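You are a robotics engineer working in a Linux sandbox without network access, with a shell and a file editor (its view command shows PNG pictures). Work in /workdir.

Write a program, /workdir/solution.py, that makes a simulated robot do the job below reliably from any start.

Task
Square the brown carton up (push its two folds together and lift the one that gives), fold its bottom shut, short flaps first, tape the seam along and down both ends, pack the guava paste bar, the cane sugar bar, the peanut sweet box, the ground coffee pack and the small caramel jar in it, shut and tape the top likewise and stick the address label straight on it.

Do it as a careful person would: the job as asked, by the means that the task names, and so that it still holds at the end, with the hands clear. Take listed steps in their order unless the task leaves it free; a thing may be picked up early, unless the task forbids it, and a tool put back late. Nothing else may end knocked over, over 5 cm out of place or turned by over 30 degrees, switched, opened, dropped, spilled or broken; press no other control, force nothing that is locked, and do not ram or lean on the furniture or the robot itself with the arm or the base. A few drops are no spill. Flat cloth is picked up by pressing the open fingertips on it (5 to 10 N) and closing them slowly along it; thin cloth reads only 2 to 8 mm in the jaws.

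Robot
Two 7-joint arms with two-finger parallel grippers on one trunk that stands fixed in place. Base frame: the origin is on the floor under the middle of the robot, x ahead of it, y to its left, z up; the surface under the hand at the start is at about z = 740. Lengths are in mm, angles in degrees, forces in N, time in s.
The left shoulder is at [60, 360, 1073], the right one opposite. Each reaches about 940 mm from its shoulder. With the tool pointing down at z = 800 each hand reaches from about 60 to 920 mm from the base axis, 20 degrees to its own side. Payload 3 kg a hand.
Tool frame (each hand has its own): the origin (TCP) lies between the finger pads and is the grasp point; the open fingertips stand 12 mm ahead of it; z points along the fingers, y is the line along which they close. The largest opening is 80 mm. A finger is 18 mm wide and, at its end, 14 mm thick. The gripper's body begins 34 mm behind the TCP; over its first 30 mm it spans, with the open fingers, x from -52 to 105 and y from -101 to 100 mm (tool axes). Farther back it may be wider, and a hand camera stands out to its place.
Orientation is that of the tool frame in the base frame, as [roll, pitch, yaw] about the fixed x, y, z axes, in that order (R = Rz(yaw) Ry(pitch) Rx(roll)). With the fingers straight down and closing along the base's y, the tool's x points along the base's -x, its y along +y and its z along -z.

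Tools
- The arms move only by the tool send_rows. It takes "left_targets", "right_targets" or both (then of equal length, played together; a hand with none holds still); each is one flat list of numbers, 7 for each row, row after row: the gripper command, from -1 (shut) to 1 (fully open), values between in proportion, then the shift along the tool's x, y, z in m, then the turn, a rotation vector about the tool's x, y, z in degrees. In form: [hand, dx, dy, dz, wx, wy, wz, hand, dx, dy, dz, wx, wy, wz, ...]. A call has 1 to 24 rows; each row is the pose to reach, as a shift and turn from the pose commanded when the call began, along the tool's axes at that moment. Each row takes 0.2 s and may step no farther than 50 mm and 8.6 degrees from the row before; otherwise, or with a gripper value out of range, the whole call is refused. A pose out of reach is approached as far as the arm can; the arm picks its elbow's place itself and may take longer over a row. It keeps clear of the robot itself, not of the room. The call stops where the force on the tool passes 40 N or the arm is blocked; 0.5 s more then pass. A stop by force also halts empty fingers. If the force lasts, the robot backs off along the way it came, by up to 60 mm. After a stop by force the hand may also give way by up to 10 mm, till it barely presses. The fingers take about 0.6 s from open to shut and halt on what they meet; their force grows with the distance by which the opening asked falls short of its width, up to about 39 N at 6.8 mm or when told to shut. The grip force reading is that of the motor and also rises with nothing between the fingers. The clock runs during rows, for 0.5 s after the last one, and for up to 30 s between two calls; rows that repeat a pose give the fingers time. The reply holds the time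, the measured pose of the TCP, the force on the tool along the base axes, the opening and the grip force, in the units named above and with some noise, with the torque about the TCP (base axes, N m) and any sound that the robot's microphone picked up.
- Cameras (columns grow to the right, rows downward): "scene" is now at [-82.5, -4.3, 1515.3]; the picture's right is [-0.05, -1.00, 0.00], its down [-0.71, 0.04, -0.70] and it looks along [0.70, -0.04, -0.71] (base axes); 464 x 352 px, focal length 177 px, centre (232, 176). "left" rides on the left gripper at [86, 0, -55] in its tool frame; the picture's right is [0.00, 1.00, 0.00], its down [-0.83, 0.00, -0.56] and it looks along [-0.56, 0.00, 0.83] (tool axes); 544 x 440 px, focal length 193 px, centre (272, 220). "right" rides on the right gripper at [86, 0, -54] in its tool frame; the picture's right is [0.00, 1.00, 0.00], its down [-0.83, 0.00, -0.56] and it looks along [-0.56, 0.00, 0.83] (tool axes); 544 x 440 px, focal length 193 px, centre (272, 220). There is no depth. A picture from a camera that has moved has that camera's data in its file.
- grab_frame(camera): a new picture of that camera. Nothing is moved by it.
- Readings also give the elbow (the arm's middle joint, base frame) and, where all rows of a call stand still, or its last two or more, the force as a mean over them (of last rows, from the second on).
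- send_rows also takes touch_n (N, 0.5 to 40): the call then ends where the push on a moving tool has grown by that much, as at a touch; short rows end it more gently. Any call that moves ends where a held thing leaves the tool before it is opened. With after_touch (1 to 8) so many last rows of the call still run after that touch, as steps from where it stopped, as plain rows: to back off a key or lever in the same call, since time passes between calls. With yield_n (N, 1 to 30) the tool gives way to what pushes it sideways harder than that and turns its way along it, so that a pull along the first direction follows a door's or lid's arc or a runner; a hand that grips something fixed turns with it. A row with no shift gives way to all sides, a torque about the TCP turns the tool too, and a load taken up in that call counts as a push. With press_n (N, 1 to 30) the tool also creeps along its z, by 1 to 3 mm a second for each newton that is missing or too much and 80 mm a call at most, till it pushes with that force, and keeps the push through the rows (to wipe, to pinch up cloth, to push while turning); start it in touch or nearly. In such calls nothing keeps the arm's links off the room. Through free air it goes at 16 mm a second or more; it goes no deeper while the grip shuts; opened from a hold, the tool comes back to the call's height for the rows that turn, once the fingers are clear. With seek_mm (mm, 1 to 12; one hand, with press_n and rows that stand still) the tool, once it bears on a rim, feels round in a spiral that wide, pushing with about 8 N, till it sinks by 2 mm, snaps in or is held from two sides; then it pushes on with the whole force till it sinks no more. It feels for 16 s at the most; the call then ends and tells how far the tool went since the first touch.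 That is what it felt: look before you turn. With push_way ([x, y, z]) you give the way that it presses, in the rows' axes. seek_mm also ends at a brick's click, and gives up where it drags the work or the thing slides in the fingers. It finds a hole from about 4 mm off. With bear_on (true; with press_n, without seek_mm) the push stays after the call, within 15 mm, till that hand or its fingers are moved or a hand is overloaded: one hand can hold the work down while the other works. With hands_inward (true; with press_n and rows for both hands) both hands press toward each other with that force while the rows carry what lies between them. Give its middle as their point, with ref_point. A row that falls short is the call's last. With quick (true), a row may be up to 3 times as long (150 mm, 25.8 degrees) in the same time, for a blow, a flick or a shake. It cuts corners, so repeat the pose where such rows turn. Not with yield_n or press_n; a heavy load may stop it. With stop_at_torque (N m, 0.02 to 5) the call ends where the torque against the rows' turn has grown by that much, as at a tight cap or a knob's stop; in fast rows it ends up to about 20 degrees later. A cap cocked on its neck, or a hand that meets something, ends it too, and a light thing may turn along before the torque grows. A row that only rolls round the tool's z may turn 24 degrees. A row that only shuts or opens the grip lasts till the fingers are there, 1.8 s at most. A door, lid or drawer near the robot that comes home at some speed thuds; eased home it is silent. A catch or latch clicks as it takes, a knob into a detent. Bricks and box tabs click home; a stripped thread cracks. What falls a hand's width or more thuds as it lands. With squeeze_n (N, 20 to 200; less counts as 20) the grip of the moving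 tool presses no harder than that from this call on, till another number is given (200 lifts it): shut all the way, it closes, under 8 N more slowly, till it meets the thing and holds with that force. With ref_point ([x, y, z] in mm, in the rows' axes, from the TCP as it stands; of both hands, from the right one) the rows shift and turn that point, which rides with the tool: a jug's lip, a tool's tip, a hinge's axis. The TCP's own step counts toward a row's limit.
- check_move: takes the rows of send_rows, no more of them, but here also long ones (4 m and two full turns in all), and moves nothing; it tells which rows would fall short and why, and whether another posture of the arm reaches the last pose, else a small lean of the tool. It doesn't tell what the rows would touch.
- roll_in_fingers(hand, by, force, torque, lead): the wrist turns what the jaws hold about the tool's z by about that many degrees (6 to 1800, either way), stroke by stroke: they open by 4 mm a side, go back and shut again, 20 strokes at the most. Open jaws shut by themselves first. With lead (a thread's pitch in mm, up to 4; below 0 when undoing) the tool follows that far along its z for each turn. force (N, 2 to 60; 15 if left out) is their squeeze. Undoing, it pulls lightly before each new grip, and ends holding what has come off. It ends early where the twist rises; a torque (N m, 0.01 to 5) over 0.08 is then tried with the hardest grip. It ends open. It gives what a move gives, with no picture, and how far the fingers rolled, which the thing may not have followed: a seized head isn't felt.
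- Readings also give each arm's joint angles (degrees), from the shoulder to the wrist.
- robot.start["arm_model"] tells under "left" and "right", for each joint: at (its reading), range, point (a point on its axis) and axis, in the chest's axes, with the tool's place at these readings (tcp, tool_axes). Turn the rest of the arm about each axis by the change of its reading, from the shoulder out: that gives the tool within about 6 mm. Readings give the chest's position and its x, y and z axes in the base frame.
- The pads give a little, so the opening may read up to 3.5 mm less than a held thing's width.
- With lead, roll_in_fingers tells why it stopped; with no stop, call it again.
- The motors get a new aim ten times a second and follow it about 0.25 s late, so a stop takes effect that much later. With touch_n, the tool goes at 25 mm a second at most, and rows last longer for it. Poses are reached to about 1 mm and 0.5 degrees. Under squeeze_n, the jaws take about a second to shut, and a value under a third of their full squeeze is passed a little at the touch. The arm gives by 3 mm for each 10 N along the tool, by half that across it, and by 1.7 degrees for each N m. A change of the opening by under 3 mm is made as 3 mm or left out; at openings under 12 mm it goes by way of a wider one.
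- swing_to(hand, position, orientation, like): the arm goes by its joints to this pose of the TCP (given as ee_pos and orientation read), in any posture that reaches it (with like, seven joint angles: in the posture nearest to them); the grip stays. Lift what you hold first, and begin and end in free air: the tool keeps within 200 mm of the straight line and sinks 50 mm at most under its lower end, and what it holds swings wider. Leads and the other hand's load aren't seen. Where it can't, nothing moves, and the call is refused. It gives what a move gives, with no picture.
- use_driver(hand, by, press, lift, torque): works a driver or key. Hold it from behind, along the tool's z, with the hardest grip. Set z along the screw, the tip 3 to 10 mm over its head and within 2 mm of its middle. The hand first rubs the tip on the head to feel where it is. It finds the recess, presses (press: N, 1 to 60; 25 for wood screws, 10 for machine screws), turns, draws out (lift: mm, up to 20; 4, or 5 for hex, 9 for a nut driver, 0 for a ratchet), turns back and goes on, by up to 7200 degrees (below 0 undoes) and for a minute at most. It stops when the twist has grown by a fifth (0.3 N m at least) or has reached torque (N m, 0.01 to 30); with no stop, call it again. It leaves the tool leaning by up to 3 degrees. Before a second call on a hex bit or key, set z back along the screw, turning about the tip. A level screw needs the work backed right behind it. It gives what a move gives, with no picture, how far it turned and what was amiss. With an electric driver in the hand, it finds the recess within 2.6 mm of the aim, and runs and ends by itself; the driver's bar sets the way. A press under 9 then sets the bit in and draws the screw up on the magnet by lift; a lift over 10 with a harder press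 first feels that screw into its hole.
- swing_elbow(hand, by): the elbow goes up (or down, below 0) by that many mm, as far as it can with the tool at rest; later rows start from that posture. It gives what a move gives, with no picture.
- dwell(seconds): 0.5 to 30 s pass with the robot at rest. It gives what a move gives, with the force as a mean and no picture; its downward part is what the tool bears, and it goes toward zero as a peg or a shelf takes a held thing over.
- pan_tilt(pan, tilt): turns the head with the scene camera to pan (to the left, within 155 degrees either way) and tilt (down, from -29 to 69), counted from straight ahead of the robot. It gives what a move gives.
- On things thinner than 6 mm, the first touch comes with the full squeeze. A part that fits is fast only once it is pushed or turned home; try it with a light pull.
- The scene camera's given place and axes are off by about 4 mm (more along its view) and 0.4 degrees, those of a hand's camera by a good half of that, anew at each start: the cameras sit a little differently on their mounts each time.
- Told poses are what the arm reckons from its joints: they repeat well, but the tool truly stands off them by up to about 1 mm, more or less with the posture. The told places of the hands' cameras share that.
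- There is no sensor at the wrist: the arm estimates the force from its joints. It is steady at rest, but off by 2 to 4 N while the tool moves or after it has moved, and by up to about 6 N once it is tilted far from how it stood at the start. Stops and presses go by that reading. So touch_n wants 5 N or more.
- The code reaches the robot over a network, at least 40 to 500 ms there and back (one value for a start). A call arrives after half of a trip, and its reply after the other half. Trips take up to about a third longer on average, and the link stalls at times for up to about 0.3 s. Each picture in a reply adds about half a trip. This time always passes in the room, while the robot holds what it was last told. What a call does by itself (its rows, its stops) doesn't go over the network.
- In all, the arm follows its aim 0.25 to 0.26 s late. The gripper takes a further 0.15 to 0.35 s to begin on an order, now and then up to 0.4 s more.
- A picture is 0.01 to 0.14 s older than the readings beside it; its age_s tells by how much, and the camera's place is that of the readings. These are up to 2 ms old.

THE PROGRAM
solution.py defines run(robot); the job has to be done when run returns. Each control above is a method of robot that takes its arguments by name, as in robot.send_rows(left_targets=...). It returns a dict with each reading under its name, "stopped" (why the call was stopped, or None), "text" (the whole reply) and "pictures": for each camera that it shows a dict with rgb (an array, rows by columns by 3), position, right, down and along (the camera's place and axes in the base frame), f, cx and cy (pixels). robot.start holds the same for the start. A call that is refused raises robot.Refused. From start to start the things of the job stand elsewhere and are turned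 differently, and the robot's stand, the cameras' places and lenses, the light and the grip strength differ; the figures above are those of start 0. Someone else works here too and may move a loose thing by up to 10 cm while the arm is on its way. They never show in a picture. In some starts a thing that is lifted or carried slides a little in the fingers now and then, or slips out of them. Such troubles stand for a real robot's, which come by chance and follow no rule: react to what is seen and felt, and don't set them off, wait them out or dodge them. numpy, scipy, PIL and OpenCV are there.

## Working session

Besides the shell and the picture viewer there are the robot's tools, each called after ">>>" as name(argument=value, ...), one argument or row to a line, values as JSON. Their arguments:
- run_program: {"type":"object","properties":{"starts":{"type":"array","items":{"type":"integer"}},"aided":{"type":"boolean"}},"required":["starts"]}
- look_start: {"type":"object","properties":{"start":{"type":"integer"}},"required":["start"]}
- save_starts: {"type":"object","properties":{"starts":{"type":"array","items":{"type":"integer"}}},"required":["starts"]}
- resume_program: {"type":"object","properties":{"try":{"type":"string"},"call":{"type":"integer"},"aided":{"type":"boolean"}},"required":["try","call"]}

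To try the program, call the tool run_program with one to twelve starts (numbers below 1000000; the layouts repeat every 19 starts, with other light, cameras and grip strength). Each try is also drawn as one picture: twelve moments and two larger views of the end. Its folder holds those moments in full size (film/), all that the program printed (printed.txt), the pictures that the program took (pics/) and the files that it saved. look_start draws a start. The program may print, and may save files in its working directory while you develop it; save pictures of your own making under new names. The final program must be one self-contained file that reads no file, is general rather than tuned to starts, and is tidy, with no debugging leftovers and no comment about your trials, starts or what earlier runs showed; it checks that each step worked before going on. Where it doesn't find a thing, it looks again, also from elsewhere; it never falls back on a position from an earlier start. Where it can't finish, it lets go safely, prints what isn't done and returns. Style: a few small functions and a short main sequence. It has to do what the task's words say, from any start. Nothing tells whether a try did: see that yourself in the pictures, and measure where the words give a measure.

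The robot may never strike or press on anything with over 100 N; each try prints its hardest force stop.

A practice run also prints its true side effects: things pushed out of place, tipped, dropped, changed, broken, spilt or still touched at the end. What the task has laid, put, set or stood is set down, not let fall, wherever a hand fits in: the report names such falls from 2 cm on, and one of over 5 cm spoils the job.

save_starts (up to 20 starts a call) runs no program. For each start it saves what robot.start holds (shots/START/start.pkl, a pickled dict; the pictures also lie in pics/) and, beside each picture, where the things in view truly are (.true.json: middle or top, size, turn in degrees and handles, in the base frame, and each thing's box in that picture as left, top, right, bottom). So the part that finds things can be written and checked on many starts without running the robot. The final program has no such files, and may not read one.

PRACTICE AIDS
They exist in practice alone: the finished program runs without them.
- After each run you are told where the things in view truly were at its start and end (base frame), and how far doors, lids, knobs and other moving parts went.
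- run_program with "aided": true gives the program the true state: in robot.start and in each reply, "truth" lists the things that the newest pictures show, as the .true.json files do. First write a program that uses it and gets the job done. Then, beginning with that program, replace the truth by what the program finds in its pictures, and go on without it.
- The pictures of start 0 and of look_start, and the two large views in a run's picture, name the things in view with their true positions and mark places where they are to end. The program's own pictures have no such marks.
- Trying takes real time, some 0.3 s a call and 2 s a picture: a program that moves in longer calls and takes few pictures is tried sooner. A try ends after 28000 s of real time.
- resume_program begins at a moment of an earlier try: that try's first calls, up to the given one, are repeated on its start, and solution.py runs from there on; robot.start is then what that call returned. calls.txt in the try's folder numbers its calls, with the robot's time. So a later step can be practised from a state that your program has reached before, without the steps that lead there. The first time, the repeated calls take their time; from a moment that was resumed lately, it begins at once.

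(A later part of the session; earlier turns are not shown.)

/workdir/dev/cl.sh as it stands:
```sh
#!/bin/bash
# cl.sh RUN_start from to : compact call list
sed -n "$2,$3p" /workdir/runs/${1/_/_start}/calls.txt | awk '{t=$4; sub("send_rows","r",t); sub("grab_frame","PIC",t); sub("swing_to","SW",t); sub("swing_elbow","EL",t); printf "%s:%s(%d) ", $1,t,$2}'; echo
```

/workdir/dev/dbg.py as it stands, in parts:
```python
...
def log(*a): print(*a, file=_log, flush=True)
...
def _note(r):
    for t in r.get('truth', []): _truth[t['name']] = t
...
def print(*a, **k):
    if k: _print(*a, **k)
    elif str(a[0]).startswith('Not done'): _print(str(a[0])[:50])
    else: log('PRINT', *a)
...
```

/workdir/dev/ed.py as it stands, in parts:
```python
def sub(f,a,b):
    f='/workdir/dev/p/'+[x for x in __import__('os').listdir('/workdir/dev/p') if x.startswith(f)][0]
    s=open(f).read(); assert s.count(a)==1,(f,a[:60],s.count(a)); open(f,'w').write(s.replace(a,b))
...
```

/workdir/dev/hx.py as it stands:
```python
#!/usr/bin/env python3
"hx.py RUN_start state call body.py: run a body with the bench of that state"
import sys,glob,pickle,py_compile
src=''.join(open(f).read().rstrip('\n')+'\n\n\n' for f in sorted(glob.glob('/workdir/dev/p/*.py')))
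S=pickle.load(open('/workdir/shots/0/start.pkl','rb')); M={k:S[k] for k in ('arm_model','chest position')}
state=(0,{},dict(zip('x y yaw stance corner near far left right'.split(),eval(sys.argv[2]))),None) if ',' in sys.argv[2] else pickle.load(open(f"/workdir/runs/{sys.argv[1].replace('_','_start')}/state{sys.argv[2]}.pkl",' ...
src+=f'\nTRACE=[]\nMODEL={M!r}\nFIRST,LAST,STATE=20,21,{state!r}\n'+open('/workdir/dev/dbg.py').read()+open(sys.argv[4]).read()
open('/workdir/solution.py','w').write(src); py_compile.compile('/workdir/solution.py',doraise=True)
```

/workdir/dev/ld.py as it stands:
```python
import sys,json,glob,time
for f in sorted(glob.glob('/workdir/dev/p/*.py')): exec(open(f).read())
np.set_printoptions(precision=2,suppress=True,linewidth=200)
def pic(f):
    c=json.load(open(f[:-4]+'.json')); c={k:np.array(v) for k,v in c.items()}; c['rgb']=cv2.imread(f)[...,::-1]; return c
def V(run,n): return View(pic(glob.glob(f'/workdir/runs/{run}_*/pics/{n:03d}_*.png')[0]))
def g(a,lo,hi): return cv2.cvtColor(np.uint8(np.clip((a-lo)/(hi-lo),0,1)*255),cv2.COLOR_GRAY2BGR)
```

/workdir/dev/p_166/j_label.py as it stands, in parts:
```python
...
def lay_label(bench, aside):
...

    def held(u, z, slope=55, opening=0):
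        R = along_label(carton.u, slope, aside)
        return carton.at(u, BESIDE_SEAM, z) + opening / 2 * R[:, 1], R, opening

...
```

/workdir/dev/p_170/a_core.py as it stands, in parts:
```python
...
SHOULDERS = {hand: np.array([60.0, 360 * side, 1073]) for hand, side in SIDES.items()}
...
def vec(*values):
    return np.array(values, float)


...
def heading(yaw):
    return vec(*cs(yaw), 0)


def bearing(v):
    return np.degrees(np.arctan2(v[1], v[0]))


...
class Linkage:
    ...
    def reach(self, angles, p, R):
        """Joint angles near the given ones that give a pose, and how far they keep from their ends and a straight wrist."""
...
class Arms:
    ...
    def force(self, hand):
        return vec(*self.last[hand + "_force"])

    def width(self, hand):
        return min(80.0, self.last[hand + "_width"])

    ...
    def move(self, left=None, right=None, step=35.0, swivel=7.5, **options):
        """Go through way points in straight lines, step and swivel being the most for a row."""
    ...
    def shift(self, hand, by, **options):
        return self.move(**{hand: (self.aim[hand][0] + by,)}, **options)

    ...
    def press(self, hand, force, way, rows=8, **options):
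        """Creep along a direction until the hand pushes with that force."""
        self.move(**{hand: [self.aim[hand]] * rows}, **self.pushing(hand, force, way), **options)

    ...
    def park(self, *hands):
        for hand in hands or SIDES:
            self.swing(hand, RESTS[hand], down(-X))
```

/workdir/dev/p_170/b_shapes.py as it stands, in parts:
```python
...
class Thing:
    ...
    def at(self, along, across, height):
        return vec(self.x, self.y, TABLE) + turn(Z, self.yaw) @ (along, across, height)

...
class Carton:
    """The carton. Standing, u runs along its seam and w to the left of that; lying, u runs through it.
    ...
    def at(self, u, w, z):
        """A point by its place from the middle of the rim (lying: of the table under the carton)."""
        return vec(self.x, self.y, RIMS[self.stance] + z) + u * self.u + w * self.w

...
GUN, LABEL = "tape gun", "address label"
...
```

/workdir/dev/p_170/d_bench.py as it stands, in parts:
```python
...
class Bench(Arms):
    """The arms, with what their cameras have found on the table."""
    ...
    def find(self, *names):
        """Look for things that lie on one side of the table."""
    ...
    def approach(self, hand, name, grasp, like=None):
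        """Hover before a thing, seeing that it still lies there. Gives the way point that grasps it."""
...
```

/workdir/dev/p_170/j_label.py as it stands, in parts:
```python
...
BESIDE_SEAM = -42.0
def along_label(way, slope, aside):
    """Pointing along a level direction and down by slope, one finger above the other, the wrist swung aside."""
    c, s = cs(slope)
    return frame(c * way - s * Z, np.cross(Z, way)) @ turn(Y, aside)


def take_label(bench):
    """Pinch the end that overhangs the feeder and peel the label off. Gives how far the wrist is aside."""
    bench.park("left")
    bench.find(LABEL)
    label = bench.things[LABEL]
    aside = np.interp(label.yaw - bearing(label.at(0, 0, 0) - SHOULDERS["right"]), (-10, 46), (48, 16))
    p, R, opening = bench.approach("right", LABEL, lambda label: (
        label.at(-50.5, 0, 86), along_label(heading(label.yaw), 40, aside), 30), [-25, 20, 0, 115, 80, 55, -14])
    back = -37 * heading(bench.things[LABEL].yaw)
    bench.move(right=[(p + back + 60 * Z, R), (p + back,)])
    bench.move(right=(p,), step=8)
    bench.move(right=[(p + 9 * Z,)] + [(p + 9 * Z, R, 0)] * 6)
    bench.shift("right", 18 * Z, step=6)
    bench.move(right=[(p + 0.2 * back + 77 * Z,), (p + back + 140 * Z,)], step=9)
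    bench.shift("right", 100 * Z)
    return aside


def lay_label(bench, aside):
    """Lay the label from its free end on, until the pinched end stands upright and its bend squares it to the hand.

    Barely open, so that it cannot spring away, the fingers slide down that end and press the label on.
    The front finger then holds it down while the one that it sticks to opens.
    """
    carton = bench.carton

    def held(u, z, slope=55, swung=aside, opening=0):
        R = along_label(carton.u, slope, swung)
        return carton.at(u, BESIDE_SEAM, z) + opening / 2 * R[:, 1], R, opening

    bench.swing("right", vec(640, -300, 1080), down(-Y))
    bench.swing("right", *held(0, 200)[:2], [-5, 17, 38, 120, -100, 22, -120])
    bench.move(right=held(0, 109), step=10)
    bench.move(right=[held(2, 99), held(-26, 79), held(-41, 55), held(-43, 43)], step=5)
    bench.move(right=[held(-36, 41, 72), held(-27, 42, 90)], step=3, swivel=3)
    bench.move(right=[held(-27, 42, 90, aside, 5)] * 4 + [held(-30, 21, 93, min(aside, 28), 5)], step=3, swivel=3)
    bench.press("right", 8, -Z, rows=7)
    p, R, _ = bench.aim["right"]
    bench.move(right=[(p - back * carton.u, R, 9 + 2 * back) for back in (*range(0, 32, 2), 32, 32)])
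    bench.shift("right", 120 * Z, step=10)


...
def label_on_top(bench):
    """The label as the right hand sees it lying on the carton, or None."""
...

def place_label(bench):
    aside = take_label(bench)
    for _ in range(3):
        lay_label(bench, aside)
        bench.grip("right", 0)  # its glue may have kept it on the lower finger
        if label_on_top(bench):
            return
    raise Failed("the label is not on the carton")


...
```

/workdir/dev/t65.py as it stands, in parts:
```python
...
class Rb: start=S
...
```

```bash
cd /workdir/dev; cat dbg.py; cat lab.py; ./cl.sh 170_211 490 600
```

```text
# ================================================================ dev only
import time, traceback, pickle, json
np.set_printoptions(precision=0, suppress=True, linewidth=200)
_log = open('log.txt', 'w'); _truth = {}; _n = [0]
def log(*a): print(*a, file=_log, flush=True)
def _i(v): return '[' + ' '.join('%d' % round(x) for x in v) + ']'
def _note(r):
    for t in r.get('truth', []): _truth[t['name']] = t
def _angles():
    o = []
    for n, t in sorted(_truth.items()):
        if 'now' in t and 'back wall' not in n and 'right wall' not in n and abs(t['now']) > .6: o.append(''.join(w[0] for w in n.split()[2:]) + '=%d' % round(t['now']))
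    return ' '.join(o)
_call = Arms.call
def call(self, tool, hands, **a):
    who = [f.name for f in traceback.extract_stack()[:-1] if f.name not in ('go','_run_code','_run_module_as_main','run_path','_run_module_code','call','play','move','shift','<genexpr>','run','<module>','wrapped','attempt')][-2:]
    try: return _call(self, tool, hands, **a)
    finally:
        l = self.last; _note(l)
        extra = [x[:170] for x in l['text'].split('\n') if any(w in x for w in ('stopped in', 'out of reach', 'leant', 'heard'))]
        log(f"  {_n[0]} t{l['t']:.0f} {'>'.join(who)}", *[f"{h[0]}{_i(l[h+'_ee_pos'])} F{_i(l[h+'_force'])} w{l[h+'_width']:.1f}" + (f" q{_i(l[h+'_joint angles'])}" if tool != 'send_rows' or "bring_gun_round" in who else "") for h in hands or ['right']], *extra)
        if TRACE and any(w in TRACE for w in who):
            _note(self.robot.grab_frame(camera='scene')); t=_truth.get('brown carton inside'); w=_truth.get('brown carton back wall'); c=self.carton; loc=lambda p: _i(turn(Z,-c.yaw)@(vec(*p)-c.at(0,0,0))); log('      TR', loc(t['top']), loc(w['centre']), t['yaw'], 'tilt', t.get('tilt'), _angles())
Arms.call = call
_views = []
def view(self, hand):
    r = self.robot.grab_frame(camera=hand); _note(r); v = View(r['pictures'][hand]); v.n = _n[0]; v.hand = hand; return v
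Bench.view = view
_fit = fit
def fit(views, colour, thing, *more, **strides):
    t0 = time.time(); out, share = _fit(views, colour, thing, *more, **strides); ims = []
    for v in views:
        im = np.ascontiguousarray(v.picture['rgb'][..., ::-1]).copy()
        m = outline(im.shape[:2], [v.project(corners(b)) for b in out.blocks()])
        cv2.drawContours(im, cv2.findContours(m, cv2.RETR_LIST, cv2.CHAIN_APPROX_NONE)[0], -1, (0, 255, 0), 1); ims.append(im[:330])
    if colour == 'card': pickle.dump(([{k: x for k, x in v.picture.items()} for v in views], thing.__dict__, out.__dict__, {k: t for k, t in _truth.items() if 'carton' in k}), open(f'fit{views[0].n:03d}.pkl', 'wb'))
    if colour == "card": cv2.imwrite(f'fit{views[0].n:03d}_{colour[:5]}.jpg', np.hstack(ims))
    if colour == "card" and "near" not in strides and out.stance != "lying": return out, share
    if colour == 'card':
        msg = f"{out.stance} {out.x:.0f} {out.y:.0f} {out.yaw:.1f} c{out.corner:.0f} flaps {_i((out.near, out.far, out.left, out.right))}"
        t = _truth.get('brown carton inside'); w = _truth.get('brown carton back wall')
        if t: msg += f" | true in {_i(t['top'])} yaw {t['yaw']} bw {_i(w['centre']) if w else ''} {_angles()}"
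    else:
        msg = f"{out.x:.0f} {out.y:.0f} {out.yaw:.0f}"
        t = next((t for n, t in _truth.items() if colour in n and 'goal' not in n), None)
        if t:
            c = t['handles'][0] if colour == GUN else t['centre']; per = 360 if colour == GUN else 180
            dy = (out.yaw - t['yaw'] - 90 * (colour == LABEL) + per / 2) % per - per / 2
            msg += f" | err {out.x - c[0]:.1f} {out.y - c[1]:.1f} {dy * (colour != JAR):.1f} tilt {t['tilt']}"
    log(f"FIT {views[0].n} {colour[:8]} {share:.2f} {msg}")
    return out, share
Bench.fit = None
_begun = set()
_plain = [(t, s) for t, s in STEPS]
def _wrap(i, title, step):
    def wrapped(bench):
        log(f"STEP {i} {title} n={_n[0]} t={bench.last['t']:.0f}")
        pickle.dump((_n[0], {k: (t.x, t.y, t.yaw) for k, t in bench.things.items()}, bench.carton and bench.carton.__dict__, bench.gun_place and (bench.gun_place.x, bench.gun_place.y, bench.gun_place.yaw)), open(f'state{i}.pkl' if i not in _begun else f'state{i}_{_n[0]}.pkl', 'wb')); _begun.add(i)
        try: return step(bench)
        except Exception as e:
            log('FAIL', i, title, type(e).__name__, str(e)[:200], '@', '>'.join(f.name for f in traceback.extract_tb(e.__traceback__)[1:]))
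            for c in ('scene', 'left', 'right'): _note(bench.robot.grab_frame(camera=c))
            log('   ', _angles()); raise
    return wrapped
STEPS = [(t, _wrap(i, t, s)) for i, (t, s) in enumerate(_plain)][FIRST:LAST]
_init = Bench.__init__
def init(self, robot):
    class Counted:
        start, Refused = {**MODEL, **robot.start}, robot.Refused
        def __getattr__(_, name):
            def f(**a):
                _n[0] += 1; return getattr(robot, name)(**a)
            return f
    _init(self, Counted())
    if STATE:
        _n[0], things, carton, gun = STATE
        self.things = {k: Thing(*v, FORMS[k][0]) for k, v in things.items()}
        self.carton = carton and Carton(**carton); self.gun_place = gun and Thing(*gun, FORMS[GUN][0])
Bench.__init__ = init
_run = run
def run(robot):
    try: _run(robot)
    except (Failed, robot.Refused) as e: print('ended:', str(e)[:100])
def _tell(cls, name):
    f = getattr(cls, name)
    def g(self, *a):
        v = f(self, *a); log(f'FELT {name} {v:.1f}'); return v
    setattr(cls, name, g)
_tell(Roller, 'feel_wall'); _tell(Roller, 'feel_top')
_taped = taped
def taped(*a):
    v = _taped(*a); log(f'FELT taped {v:.2f}'); return v
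_print = print
def print(*a, **k):
    if k: _print(*a, **k)
    elif str(a[0]).startswith('Not done'): _print(str(a[0])[:50])
    else: log('PRINT', *a)
_approach = Bench.approach
def approach(self, hand, name, grasp, like=None):
    way = _approach(self, hand, name, grasp, like); log(f'FELT room {name[:6]} {room([way], self.around(name)):.0f}'); return way
Bench.approach = approach
#!/usr/bin/env python3
"lab.py call 'carton args' [notrace]: label step with a watching left camera"
import sys,glob,pickle,py_compile
src=''.join(open(f).read().rstrip('\n')+'\n\n\n' for f in sorted(glob.glob('/workdir/dev/p/*.py')))
S=pickle.load(open('/workdir/shots/0/start.pkl','rb')); M={k:S[k] for k in ('arm_model','chest position')}
x,y,yaw=eval(sys.argv[2])
state=(int(sys.argv[1]),{},dict(x=x,y=y,yaw=yaw,stance='upright',corner=90,near=90,far=90,left=90,right=90),None)
src+=f'\nTRACE=[]\nMODEL={M!r}\nFIRST,LAST,STATE=20,21,{state!r}\n'+open('/workdir/dev/dbg.py').read()
src+=f"SKEW={float(sys.argv[3])}"+'''
_move=Arms.move; _shots=[]
def move(self,left=None,right=None,**o):
    if WATCH[0] and isinstance(right,list) and len(right)>4:
        for k in range(0,len(right),4): move(self,right=right[k:k+4],**o)
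        return
    if WATCH[0] and isinstance(right,list) and len(right)==2:
        for k in range(2): move(self,right=right[k],**o)
        return
    r=_move(self,left,right,**o)
    if WATCH[0]:
        f=self.robot.grab_frame(camera='left'); _note(f); v=View(f['pictures']['left']); c=self.carton
        px=v.project(c.at(10,BESIDE_SEAM,45)).astype(int); im=v.picture['rgb'][...,::-1][max(px[1]-70,0):px[1]+60,px[0]-100:px[0]+100]
        im=cv2.resize(im[::-1,::-1],(400,260),interpolation=cv2.INTER_CUBIC); cv2.putText(im,str(_n[0]),(4,18),0,.6,(255,255,0),2); _shots.append(im)
        t=_truth.get('address label'); log('   LABEL',_i(turn(Z,-c.yaw)@(vec(*t['centre'])-c.at(0,0,0))),t['yaw']+90-c.yaw,t['tilt'],'tcp',_i(turn(Z,-c.yaw)@(self.pose('right')[0]-c.at(0,0,0))),'F',_i(self.force('right')))
        s=_shots+[_shots[0]*0]*(-len(_shots)%4); cv2.imwrite('watch.png',np.vstack([np.hstack(s[i:i+4]) for i in range(0,len(s),4)]))
    return r
Arms.move=move; WATCH=[False]
def run(robot):
    bench=Bench(robot); aside=take_label(bench); log('aside',aside); c=bench.carton
    bench.swing('left',c.at(0,130,60),down(c.w,-35))
    WATCH[0]=True
    lay_label(bench,aside+SKEW); WATCH[0]=False
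    bench.park('left'); bench.grip('right',0); log('on top',label_on_top(bench) is not None)
'''
open('/workdir/solution.py','w').write(src); py_compile.compile('/workdir/solution.py',doraise=True)
490:r(1098) 491:r(1100) 492:r(1101) 493:r(1103) 494:r(1109) 495:r(1110) 496:EL(1112) 497:r(1115) 498:EL(1117) 499:r(1119) 500:r(1122) 501:r(1124) 502:r(1126) 503:r(1129) 504:r(1131) 505:r(1135) 506:EL(1137) 507:r(1140) 508:EL(1141) 509:r(1143) 510:r(1146) 511:r(1149) 512:r(1151) 513:r(1153) 514:r(1157) 515:r(1158) 516:r(1161) 517:r(1166) 518:r(1172) 519:r(1173) 520:r(1177) 521:r(1182) 522:r(1184) 523:r(1188) 524:r(1190) 525:r(1192) 526:r(1198) 527:r(1200) 528:r(1204) 529:r(1206) 530:SW(1208) 531:SW(1212) 532:PIC(1212) 533:PIC(1213) 534:PIC(1214) 535:PIC(1214) 536:SW(1217) 537:PIC(1217) 538:SW(1219) 539:PIC(1220) 540:SW(1222) 541:SW(1226) 542:PIC(1226) 543:SW(1229) 544:r(1230) 545:PIC(1230) 546:r(1232) 547:r(1234) 548:r(1236) 549:r(1238) 550:r(1241) 551:r(1243) 552:SW(1246) 553:SW(1249) 554:r(1252) 555:r(1257) 556:r(1260) 557:r(1264) 558:r(1265) 559:r(1267) 560:r(1269) 561:r(1272) 562:r(1275) 563:SW(1281) 564:r(1282) 565:r(1285) 566:r(1286) 567:r(1287) 568:SW(1289) 569:SW(1292) 570:SW(1295) 571:PIC(1295) 572:PIC(1296) 573:SW(1301) 574:SW(1304) 575:PIC(1304) 576:SW(1306) 577:PIC(1306) 578:SW(1308) 579:PIC(1309) 580:SW(1311) 581:r(1313) 582:PIC(1313) 583:SW(1316) 584:r(1317) 585:r(1319) 586:r(1321) 587:r(1323) 588:r(1326) 589:SW(1330) 590:r(1332) 591:r(1334) 592:r(1335) 593:r(1336) 594:SW(1338) 595:SW(1341) 596:SW(1344) 597:PIC(1344) 598:PIC(1345) 599:SW(1349) 600:SW(1352) 
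```

```bash
cd /workdir/dev; cat > t70.py <<'E'
exec(open('t65.py').read().split('for k in (2,3,0)')[0])
B=Bench(Rb()); Lr=B.linkage['right']; print(Rb.start['arm_model']['right']['range']); Lr.low[4],Lr.high[4]=-170,170
for y,yaw in ((-25,-42),(50,-40)):
  for a in (16,32,40,48):
    c=Carton(620,y,yaw,'upright'); q=vec(-5, 17, 38, 120, -100, 22, -120); print(y,yaw,a)
    b=min(a,28)
    for u,z,s,w in [(0,200,55,a),(0,109,55,a),(-43,43,55,a),(-36,41,72,a),(-27,42,90,a),(-30,21,93,b),(-62,14,93,b),(-62,54,93,b),(-62,94,93,b),(-62,134,93,b)]:
        q,m=Lr.reach(q,c.at(u,BESIDE_SEAM,z),along_label(c.u,s,w))
        if s>=90: print('   ',u,z,s,w,round(m),q.round())
E
python3 t70.py; grep -n "PAPER\|LABEL" p/b_shapes.py p/c_see.py
```

```text
[[-164.0, 164.0], [-99.0, 99.0], [-164.0, 164.0], [6.0, 174.0], [-164.0, 164.0], [-33.0, 179.0], [-209.0, 119.0]]
-25 -42 16
    -27 42 90 16 32 [ -19.   32.   49.  124.  -43.   24. -168.]
    -30 21 93 16 31 [ -19.   36.   48.  123.  -44.   23. -168.]
    -62 14 93 16 29 [ -15.   35.   46.  125.  -45.   21. -164.]
    -62 54 93 16 33 [ -21.   31.   53.  126.  -40.   25. -167.]
    -62 94 93 16 37 [ -27.   28.   61.  126.  -34.   29. -171.]
    -62 134 93 16 34 [ -33.   24.   68.  126.  -28.   33. -175.]
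-25 -42 32
    -27 42 90 32 9 [ -15.   32.   38.  126.  -70.    1. -144.]
    -30 21 93 28 15 [ -20.   37.   44.  126.  -63.    7. -153.]
    -62 14 93 28 13 [ -13.   35.   39.  126.  -67.    5. -144.]
    -62 54 93 28 17 [ -21.   32.   49.  129.  -59.    9. -153.]
    -62 94 93 28 21 [ -30.   29.   60.  131.  -51.   13. -159.]
    -62 134 93 28 26 [ -39.   28.   71.  131.  -44.   18. -164.]
-25 -42 40
    -27 42 90 40 11 [ -14.   35.   37.  115. -128.   -3.  -87.]
    -30 21 93 28 5 [  34.   36.  -16.  102. -125.  -28.  -70.]
    -62 14 93 28 8 [  36.   35.  -14.  105. -124.  -25.  -70.]
    -62 54 93 28 4 [  42.   32.  -21.  104. -128.  -29.  -63.]
    -62 94 93 28 -1 [  47.   30.  -26.  102. -132.  -34.  -57.]
    -62 134 93 28 -5 [  51.   28.  -30.   99. -136.  -38.  -51.]
-25 -42 48
    -27 42 90 48 9 [ -24.   40.   51.  115. -161.    4.  -59.]
    -30 21 93 28 9 [  24.   36.   -1.   99. -143.  -24.  -55.]
    -62 14 93 28 11 [  27.   35.   -1.  102. -143.  -22.  -53.]
    -62 54 93 28 7 [  31.   31.   -5.  101. -145.  -26.  -49.]
    -62 94 93 28 2 [  35.   28.   -9.   99. -147.  -31.  -45.]
    -62 134 93 28 -3 [  38.   26.  -13.   97. -149.  -36.  -41.]
50 -40 16
    -27 42 90 16 36 [  -8.   37.   45.  115.  -43.   28. -165.]
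    -30 21 93 16 35 [  -8.   40.   45.  114.  -43.   27. -166.]
    -62 14 93 16 33 [  -4.   39.   43.  116.  -45.   25. -161.]
    -62 54 93 16 37 [  -8.   36.   49.  116.  -40.   29. -164.]
    -62 94 93 16 40 [ -12.   32.   54.  117.  -36.   32. -167.]
    -62 134 93 16 39 [ -16.   29.   59.  116.  -31.   36. -170.]
50 -40 32
    -27 42 90 32 17 [ -10.   38.   42.  118.  -73.    9. -141.]
    -30 21 93 28 21 [ -13.   43.   45.  117.  -66.   13. -148.]
    -62 14 93 28 20 [  -8.   42.   43.  118.  -70.   12. -141.]
    -62 54 93 28 23 [ -13.   38.   49.  120.  -63.   15. -147.]
    -62 94 93 28 27 [ -19.   35.   57.  121.  -56.   19. -152.]
    -62 134 93 28 30 [ -24.   33.   64.  122.  -50.   22. -157.]
50 -40 40
    -27 42 90 40 8 [  -5.   38.   35.  112. -108.   -0. -105.]
    -30 21 93 28 17 [  -6.   39.   38.  119.  -55.    9. -155.]
    -62 14 93 28 14 [   0.   37.   34.  119.  -58.    6. -148.]
    -62 54 93 28 19 [  -6.   34.   42.  121.  -52.   11. -154.]
    -62 94 93 28 23 [ -13.   31.   51.  123.  -46.   15. -159.]
    -62 134 93 28 27 [ -20.   28.   59.  123.  -40.   19. -163.]
50 -40 48
    -27 42 90 48 13 [ -14.   44.   47.  109. -145.    5.  -74.]
    -30 21 93 28 1 [  45.   44.  -21.   89. -128.  -32.  -58.]
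    -62 14 93 28 3 [  48.   43.  -20.   92. -128.  -30.  -56.]
    -62 54 93 28 -1 [  51.   40.  -25.   90. -131.  -34.  -51.]
    -62 94 93 28 -5 [  54.   38.  -29.   88. -133.  -38.  -47.]
    -62 134 93 28 -10 [  57.   36.  -32.   86. -136.  -43.  -43.]
p/b_shapes.py:136:GUN, LABEL = "tape gun", "address label"
p/b_shapes.py:141:PAPER = block((0, 0, 75), (114, 76, 0.4))
p/b_shapes.py:151:         LABEL: [Form([PAPER], [PAPER, block((26, 0, 37.5), (118, 120, 75))])]}
p/c_see.py:25:    LABEL: lambda red, yellow, light: both(above(light, 0.3, 0.2), above(-yellow, -0.1, 0.05)),
```

```bash
cd /workdir/dev; grep -n "fallen" p/*.py; cat > x8.py <<'E'

def run(robot):
    bench=Bench(robot); c=bench.carton
    bench.park("left"); bench.find(LABEL); label=bench.things[LABEL]
    aside = np.interp(label.yaw - bearing(label.at(0, 0, 0) - SHOULDERS["right"]), (-10, 46), (48, 16)); log('LABEL aside',aside)
    p, R, opening = bench.approach("right", LABEL, lambda label: (
        label.at(-50.5, 0, 86), along_label(heading(label.yaw), 40, aside), 30), [-25, 20, 0, 115, 80, 55, -14])
    h=heading(bench.things[LABEL].yaw); back=-37*h
    bench.move(right=[(p + back + 60 * Z, R), (p + back,)])
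    bench.move(right=(p,), step=8)
    for dx,dz in ((0,9),(0,7),(2,9),(-2,9),(0,11),(0,13),(3,11),(3,13),(5,12),(5,14),(3,15)):
        q=p+dx*h+dz*Z
        try: bench.move(right=[(q,)] + [(q, R, 0)] * 7)
        except Failed as e: log('LABEL fail',str(e)[:60])
        F=bench.force('right'); _note(robot.grab_frame(camera='right')); t=_truth['address label']
        log('LABEL',dx,dz,'F',np.round([F@h,F@np.cross(Z,h),F[2]],1).tolist(),'w',bench.width('right'),t['centre'],t['yaw'],t['tilt'])
        bench.move(right=[(q,R,30)]*4+[(p,)]*2)
E
./hx.py 149_165 "628.25,3.375,-42.44,'upright',90,90,90,90,90" 418 x8.py
```

```text
p/a_core.py:150:        self.robot, self.last, self.sounds, self.fallen = robot, robot.start, [], False
p/a_core.py:176:            self.fallen = True
p/d_bench.py:119:        self.taken, self.fallen = way, False
p/g_tape.py:298:    """Bring the gun back to its place if it has strayed or fallen."""
p/g_tape.py:300:    if bench.fallen or max(np.linalg.norm(goal.at(along, 0, 0) - gun.at(along, 0, 0)) for along in (0, 130)) > 30:
{'x': 628.25, 'y': 3.375, 'yaw': -42.44, 'stance': 'upright', 'corner': 90, 'near': 90, 'far': 90, 'left': 90, 'right': 90}
```

>>> resume_program(
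  try="149_start165",
  call=418,
  aided=true,
)

```text
start 165: the program ran to its end; ended at 915 s after 41 calls; force stops 1, the hardest at 40 N; side effects: none; picture: runs/171_start165/film.png
truly, at the start (base frame, mm): guava paste bar middle [599.0, 365.0, 756.0], turned -108.0 degrees; brown carton inside top [665.0, 125.0, 828.0], turned -90.0 degrees; cane sugar bar middle [688.0, 309.0, 754.0], turned -69.0 degrees; peanut sweet box middle [890.0, 330.0, 757.0], turned -9.0 degrees; ground coffee pack middle [736.0, 512.0, 759.0], turned 178.0 degrees; small caramel jar middle [615.0, 477.0, 770.0], turned -46.0 degrees; address label middle [695.0, -435.0, 815.0], turned -90.0 degrees; brown carton back bottom flap middle [616.0, -45.0, 752.0], turned to 0.0 degrees (shut 90.0, open 0.0); brown carton back wall middle [710.0, -45.0, 752.0], turned to 178.0 degrees (shut 90.0, open 0.0); brown carton front bottom flap middle [616.0, 125.0, 742.0], turned to 0.0 degrees (shut 90.0, open 0.0); red tape gun middle [724.0, -266.0, 769.0], turned 2.0 degrees; brown carton back top flap middle [804.0, -45.0, 752.0], turned to 0.0 degrees (shut 90.0, open 0.0); brown carton left bottom flap middle [620.0, 160.0, 749.0], turned to 0.0 degrees (shut 90.0, open 0.0); brown carton left wall middle [710.0, 160.0, 749.0], turned to 2.0 degrees (shut 90.0, open 0.0); brown carton front top flap middle [804.0, 125.0, 742.0], turned to 0.0 degrees (shut 90.0, open 0.0); brown carton left top flap middle [800.0, 160.0, 749.0], turned to 0.0 degrees (shut 90.0, open 0.0)
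truly, at the end (base frame, mm): brown carton middle [571.0, -59.0, 792.0], turned 138.0 degrees; address label middle [710.0, -438.0, 815.0], turned -92.0 degrees; label feeder middle [722.0, -435.0, 777.0], turned -90.0 degrees; red tape gun middle [685.0, -244.0, 769.0], turned 2.0 degrees; brown carton right top flap middle [570.0, 58.0, 839.0], turned to 90.0 degrees (shut 90.0, open 0.0); brown carton back top flap middle [657.0, 38.0, 843.0], turned to 90.3 degrees (shut 90.0, open 0.0); brown carton right wall middle [538.0, 87.0, 792.0], turned to 89.7 degrees (shut 90.0, open 0.0); brown carton back wall middle [686.0, 71.0, 792.0], turned to 90.3 degrees (shut 90.0, open 0.0); brown carton front top flap middle [600.0, -27.0, 843.0], turned to 90.2 degrees (shut 90.0, open 0.0)
truly, parts that move: brown carton back bottom flap turns from 90 (shut) to 0 (open) degrees: 0 at the start, 0 to 0 on the way, 0 at the end; brown carton back wall turns from 90 (shut) to 0 (open) degrees: 178 at the start, 90.3 to 178 on the way, 90.3 at the end; brown carton front bottom flap turns from 90 (shut) to 0 (open) degrees: 0 at the start, 0 to 0 on the way, 0 at the end; brown carton back top flap turns from 90 (shut) to 0 (open) degrees: 0 at the start, 0 to 90.3 on the way, 90.3 at the end; brown carton left bottom flap turns from 90 (shut) to 0 (open) degrees: 0 at the start, 0 to 0 on the way, 0 at the end; brown carton left wall turns from 90 (shut) to 0 (open) degrees: 2 at the start, 2 to 89.7 on the way, 89.7 at the end; brown carton front top flap turns from 90 (shut) to 0 (open) degrees: 0 at the start, 0 to 90.2 on the way, 90.2 at the end; brown carton left top flap turns from 90 (shut) to 0 (open) degrees: 0 at the start, 0 to 90 on the way, 90 at the end
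```

```bash
cd /workdir/runs/171_start165; grep "LABEL\|FIT" log.txt | cut -c1-150; grep -n "stopped" log.txt | cut -c1-220
```

```text
FIT 421 address  0.99 695 -433 0 | err 0.0 1.8 0.0 tilt 0
LABEL aside 38.525581563887556
FIT 424 address  1.00 698 -436 -1 | err 2.5 -0.8 -0.6 tilt 0
LABEL 0 9 F [4.3, -0.1, 1.8] w 0.3 [699.0, -435.0, 827.0] -90.0 0
LABEL 0 7 F [4.0, 0.4, 6.0] w 0.3 [700.0, -435.0, 827.0] -90.0 0
LABEL 2 9 F [-3.9, -0.4, 7.9] w 0.3 [703.0, -436.0, 827.0] -91.0 0
LABEL -2 9 F [-2.6, -0.7, 4.2] w 1.0 [708.0, -437.0, 823.0] -91.0 0
LABEL 0 11 F [-0.4, -0.0, -3.2] w 0.0 [706.0, -437.0, 815.0] -91.0 0
LABEL 0 13 F [-0.6, -0.4, -2.5] w 0.0 [706.0, -437.0, 815.0] -91.0 0
LABEL 3 11 F [5.5, -0.5, 3.1] w 0.6 [709.0, -437.0, 827.0] -91.0 0
LABEL 3 13 F [0.5, -0.5, -0.9] w 0.0 [711.0, -437.0, 826.0] -91.0 36
LABEL fail stopped in row 2 (right hand): the force on the tool passed 
LABEL 5 12 F [0.7, -0.2, 1.0] w 0.3 [711.0, -438.0, 823.0] -92.0 0
LABEL 5 14 F [0.7, -0.5, -2.6] w 0.0 [710.0, -438.0, 816.0] -92.0 0
LABEL 3 15 F [-0.2, 0.1, -2.5] w 0.0 [710.0, -438.0, 815.0] -92.0 0
35:  443 t903  r[648 -435 839] F[1 0 1] w0.3 stopped in row 2 (right hand): the force on the tool passed its limit at 40 N (the readings are from after the stop); the commanded pose is now the measured one
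36:LABEL fail stopped in row 2 (right hand): the force on the tool passed 
```

```bash
cd /workdir/dev; cat > t70.py <<'E'
exec(open('t65.py').read().split('for k in (2,3,0)')[0])
B=Bench(Rb()); Lr=B.linkage['right']; Lr.low[4],Lr.high[4]=-164,164
for y,yaw in ((-35,-48),(-25,-40),(50,-40),(82,-45)):
  for a in (16,32,36,40,44,48):
    c=Carton(620,y,yaw,'upright'); q=vec(-5, 17, 38, 120, -100, 22, -120); out=[]
    P=np.array([(0,200,55),(0,109,55),(-43,43,55),(-36,43,72),(-27,44,90),(-28,21,93),(-60,14,93),(-62,140,75)])
    for A,Bb in zip(P,P[1:]):
        for u,z,s in np.linspace(A,Bb,8): q,m=Lr.reach(q,c.at(u,BESIDE_SEAM,z),along_label(c.u,s,a))
        out.append('%d/%d/%d'%(q[4],q[5],q[6]))
    print(y,yaw,a,*out[1:])
E
python3 t70.py
```

```text
-35 -48 16 -80/45/-127 -66/31/-139 -46/24/-159 -47/23/-159 -49/21/-154 -44/35/-154
-35 -48 32 -107/36/-106 -102/19/-109 -82/4/-127 -86/2/-124 -94/3/-112 -68/14/-134
-35 -48 36 -115/35/-100 -113/18/-99 -104/1/-105 -109/1/-101 -114/5/-95 -80/10/-123
-35 -48 40 -123/35/-94 -125/18/-89 -125/2/-86 -129/3/-84 -130/7/-81 -95/7/-109
-35 -48 44 -131/35/-88 -136/19/-79 -141/5/-72 -144/6/-71 -144/10/-69 -113/6/-91
-35 -48 48 -139/36/-82 -146/21/-70 -154/9/-60 -157/9/-59 -156/13/-58 -130/8/-75
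-25 -40 16 -85/39/-130 -67/27/-146 -44/25/-169 -44/24/-170 -46/22/-165 -43/31/-163
-25 -40 32 -115/30/-107 -105/13/-114 -71/3/-147 -72/2/-147 -79/-1/-135 -65/9/-145
-25 -40 36 -124/29/-101 -118/12/-102 -86/-5/-129 -89/-7/-127 -109/-2/-107 -77/3/-134
-25 -40 40 -133/29/-94 -131/13/-91 -124/-4/-93 -126/-3/-93 -129/1/-90 -100/0/-111
-25 -40 44 -141/30/-87 -144/14/-81 -143/0/-77 -145/0/-78 -146/4/-76 -125/0/-87
-25 -40 48 -150/31/-80 -155/16/-70 -158/2/-65 -160/2/-65 -160/7/-64 -144/3/-70
50 -40 16 -79/44/-132 -64/33/-145 -45/29/-163 -45/27/-164 -46/26/-160 -47/38/-156
50 -40 32 -107/35/-113 -97/20/-119 -74/9/-140 -75/8/-140 -80/7/-131 -70/19/-138
50 -40 36 -115/34/-107 -108/18/-110 -86/4/-127 -88/2/-126 -97/3/-114 -79/14/-130
50 -40 40 -123/34/-101 -119/18/-100 -106/1/-107 -110/0/-105 -116/5/-98 -91/11/-119
50 -40 44 -131/34/-95 -130/18/-91 -127/3/-90 -130/3/-88 -132/7/-86 -106/8/-104
50 -40 48 -139/34/-89 -141/19/-82 -142/6/-77 -145/6/-76 -145/10/-75 -122/8/-89
82 -45 16 -75/52/-131 -63/39/-140 -48/32/-154 -48/29/-155 -49/29/-151 -49/45/-149
82 -45 32 -99/42/-114 -92/26/-117 -78/14/-129 -79/11/-128 -83/12/-121 -71/27/-131
82 -45 36 -107/40/-109 -101/25/-109 -90/10/-117 -93/8/-115 -98/10/-108 -79/24/-124
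82 -45 40 -114/40/-104 -111/24/-101 -105/9/-103 -109/7/-100 -113/11/-95 -89/20/-116
82 -45 44 -122/39/-98 -121/24/-93 -120/9/-89 -125/9/-86 -127/13/-84 -99/18/-106
82 -45 48 -129/39/-93 -131/25/-85 -134/12/-78 -138/12/-75 -139/15/-74 -111/17/-96
```

```bash
cd /workdir/dev; cat > e1.py <<'E'
from ed import sub
sub('j_','''    bench.move(right=[(p + 9 * Z,)] + [(p + 9 * Z, R, 0)] * 6)
    bench.shift("right", 18 * Z, step=6)
''','''    bench.move(right=[(p + 14 * Z,)] * 2 + [(None, None, 0)] * 6)
    bench.shift("right", 13 * Z, step=6)
''')
sub('j_','''    def held(u, z, slope=55, swung=aside, opening=0):
        R = along_label(carton.u, slope, swung)
''','''    def held(u, z, slope=55, opening=0):
        R = along_label(carton.u, slope, aside)
''')
sub('j_','''    bench.move(right=[held(-36, 41, 72), held(-27, 42, 90)], step=3, swivel=3)
    bench.move(right=[held(-27, 42, 90, aside, 5)] * 4 + [held(-30, 21, 93, min(aside, 28), 5)], step=3, swivel=3)
    bench.press("right", 8, -Z, rows=7)
    p, R, _ = bench.aim["right"]
    bench.move(right=[(p - back * carton.u, R, 9 + 2 * back) for back in (*range(0, 32, 2), 32, 32)])
    bench.shift("right", 120 * Z, step=10)
''','''    bench.move(right=[held(-36, 43, 72), held(-27, 44, 90)], step=3, swivel=3)
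    with suppress(Failed):  # the label may come off the finger by itself
        bench.move(right=[held(-27, 44, 90, 5)] * 4 + [held(-30, 21, 93, 5)], step=3, swivel=3)
        bench.press("right", 8, -Z, rows=7)
    p, R, _ = bench.aim["right"]
    bench.move(right=[(p - back * carton.u, R, 9 + 2 * back) for back in (*range(0, 32, 2), 32, 32)])
    bench.move(right=held(-100, 140, 78, 73), step=10)
''')
sub('j_','''def place_label(bench):
    aside = take_label(bench)
''','''def place_label(bench):
    if label_on_top(bench):
        return
    aside = take_label(bench)
''')
E
PYTHONPATH=. python3 e1.py; sed -n 130,151p p/b_shapes.py; ./lab.py 418 628.25,3.375,-42.44 5
```

```text
def bar(length, width, height):
    return [block((0, 0, height / 2), (length, width, height))]


GUN, LABEL = "tape gun", "address label"
COFFEE, PEANUT, GUAVA = "ground coffee pack", "peanut sweet box", "guava paste bar"
CANE, JAR = "cane sugar bar", "small caramel jar"
GOODS = {COFFEE: (95, 52, 38), PEANUT: (90, 45, 34), GUAVA: (95, 48, 32), CANE: (85, 50, 28), JAR: (52, 52, 60)}
HANDLE = block((4, 0, 29), (124, 22, 28))
PAPER = block((0, 0, 75), (114, 76, 0.4))
GUN_BODY = [HANDLE, *drum((129.5, 29.5, 29), 108, 58), block((155, -15, 29), (180, 54, 58))]
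GUN_ON_PLATE = Form([HANDLE, *drum((129.5, 29.5, 56), 76, 4)], GUN_BODY)
GUN_UPSET = Form([block((-3, 0, 25), (106, 20, 24)), block((130, -52, 52), (46, 16, 4))],
                 placed(GUN_BODY, 58 * Z, turn(X, 180)))
GUN_ON_EDGE = Form(*(placed(part, vec(0, 28, 8), turn(Y, -6) @ turn(X, 78)) for part in GUN_ON_PLATE))
FORMS = {**{name: [Form(bar(*GOODS[name]), bar(*GOODS[name]))] for name in (COFFEE, PEANUT, GUAVA)},
         CANE: [Form([block((0, 0, 26), (85, 50, 4))], bar(*GOODS[CANE]))],
         JAR: [Form(drum((0, 0, 56), 50, 8), drum((0, 0, 30), 52, 60))],
         GUN: [GUN_ON_PLATE, GUN_UPSET, GUN_ON_EDGE],
         LABEL: [Form([PAPER], [PAPER, block((26, 0, 37.5), (118, 120, 75))])]}
```

>>> resume_program(
  try="149_start165",
  call=418,
  aided=true,
)

```text
start 165: the program ran to its end; ended at 924 s after 49 calls; force stops 0; side effects: none; picture: runs/172_start165/film.png
truly, at the start (base frame, mm): guava paste bar middle [599.0, 365.0, 756.0], turned -108.0 degrees; brown carton inside top [665.0, 125.0, 828.0], turned -90.0 degrees; cane sugar bar middle [688.0, 309.0, 754.0], turned -69.0 degrees; peanut sweet box middle [890.0, 330.0, 757.0], turned -9.0 degrees; ground coffee pack middle [736.0, 512.0, 759.0], turned 178.0 degrees; small caramel jar middle [615.0, 477.0, 770.0], turned -46.0 degrees; address label middle [695.0, -435.0, 815.0], turned -90.0 degrees; brown carton back bottom flap middle [616.0, -45.0, 752.0], turned to 0.0 degrees (shut 90.0, open 0.0); brown carton back wall middle [710.0, -45.0, 752.0], turned to 178.0 degrees (shut 90.0, open 0.0); brown carton front bottom flap middle [616.0, 125.0, 742.0], turned to 0.0 degrees (shut 90.0, open 0.0); red tape gun middle [724.0, -266.0, 769.0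], turned 2.0 degrees; brown carton back top flap middle [804.0, -45.0, 752.0], turned to 0.0 degrees (shut 90.0, open 0.0); brown carton left bottom flap middle [620.0, 160.0, 749.0], turned to 0.0 degrees (shut 90.0, open 0.0); brown carton left wall middle [710.0, 160.0, 749.0], turned to 2.0 degrees (shut 90.0, open 0.0); brown carton front top flap middle [804.0, 125.0, 742.0], turned to 0.0 degrees (shut 90.0, open 0.0); brown carton left top flap middle [800.0, 160.0, 749.0], turned to 0.0 degrees (shut 90.0, open 0.0)
truly, at the end (base frame, mm): brown carton middle [570.0, -59.0, 792.0], turned 138.0 degrees; address label middle [593.0, -16.0, 845.0], turned -132.0 degrees; brown carton front top flap middle [599.0, -27.0, 843.0], turned to 90.2 degrees (shut 90.0, open 0.0); brown carton left top flap middle [686.0, -47.0, 839.0], turned to 89.9 degrees (shut 90.0, open 0.0); brown carton back top flap middle [657.0, 39.0, 843.0], turned to 90.1 degrees (shut 90.0, open 0.0); brown carton right top flap middle [569.0, 58.0, 839.0], turned to 89.9 degrees (shut 90.0, open 0.0); brown carton left wall middle [719.0, -75.0, 792.0], turned to 89.7 degrees (shut 90.0, open 0.0); brown carton back wall middle [686.0, 71.0, 792.0], turned to 90.3 degrees (shut 90.0, open 0.0); brown carton right wall middle [537.0, 87.0, 792.0], turned to 89.7 degrees (shut 90.0, open 0.0); brown carton back bottom flap middle [657.0, 39.0, 742.0], turned to 90.0 degrees (shut 90.0, open 0.0); red tape gun middle [685.0, -244.0, 769.0], turned 2.0 degrees; label feeder middle [721.0, -435.0, 777.0], turned -90.0 degrees
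truly, parts that move: brown carton back bottom flap turns from 90 (shut) to 0 (open) degrees: 0 at the start, 0 to 90 on the way, 90 at the end; brown carton back wall turns from 90 (shut) to 0 (open) degrees: 178 at the start, 90.3 to 178 on the way, 90.3 at the end; brown carton front bottom flap turns from 90 (shut) to 0 (open) degrees: 0 at the start, 0 to 0 on the way, 0 at the end; brown carton back top flap turns from 90 (shut) to 0 (open) degrees: 0 at the start, 0 to 90.3 on the way, 90.1 at the end; brown carton left bottom flap turns from 90 (shut) to 0 (open) degrees: 0 at the start, 0 to 0 on the way, 0 at the end; brown carton left wall turns from 90 (shut) to 0 (open) degrees: 2 at the start, 2 to 89.7 on the way, 89.7 at the end; brown carton front top flap turns from 90 (shut) to 0 (open) degrees: 0 at the start, 0 to 90.2 on the way, 90.2 at the end; brown carton left top flap turns from 90 (shut) to 0 (open) degrees: 0 at the start, 0 to 90 on the way, 89.9 at the end
```

```bash
cd /workdir/runs/172_start165; grep "LABEL\|on top" log.txt | cut -c1-150
```

```text
   LABEL [28 -35 60] 2.4399999999999977 63 tcp [0 -42 109] F [-1 0 -2]
   LABEL [6 -36 23] 2.4399999999999977 14 tcp [-43 -42 43] F [1 1 -2]
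   LABEL [8 -36 24] 2.4399999999999977 8 tcp [-35 -42 43] F [1 -2 -1]
   LABEL [10 -36 24] 0.4399999999999977 6 tcp [-28 -42 44] F [0 -1 -1]
   LABEL [10 -38 31] 0.4399999999999977 31 tcp [-24 -42 44] F [-1 -1 -2]
   LABEL [7 -38 20] 0.4399999999999977 0 tcp [-27 -42 25] F [1 0 8]
   LABEL [7 -38 20] 0.4399999999999977 0 tcp [-27 -43 24] F [-2 -2 7]
   LABEL [7 -38 20] 0.4399999999999977 0 tcp [-27 -43 24] F [-2 -4 7]
   LABEL [5 -37 21] 0.4399999999999977 0 tcp [-34 -43 24] F [-2 -3 9]
   LABEL [2 -38 20] 0.4399999999999977 0 tcp [-42 -43 23] F [-1 -4 4]
   LABEL [-13 -38 2] 0.4399999999999977 0 tcp [-50 -42 20] F [0 -2 -2]
   LABEL [-13 -38 2] 0.4399999999999977 0 tcp [-58 -41 20] F [1 -3 -1]
   LABEL [-13 -38 2] 0.4399999999999977 0 tcp [-60 -41 20] F [0 -4 0]
   LABEL [-13 -38 2] 0.4399999999999977 0 tcp [-60 -41 20] F [0 -3 0]
   LABEL [-13 -38 2] 0.4399999999999977 0 tcp [-65 -41 147] F [1 0 -2]
on top True
```

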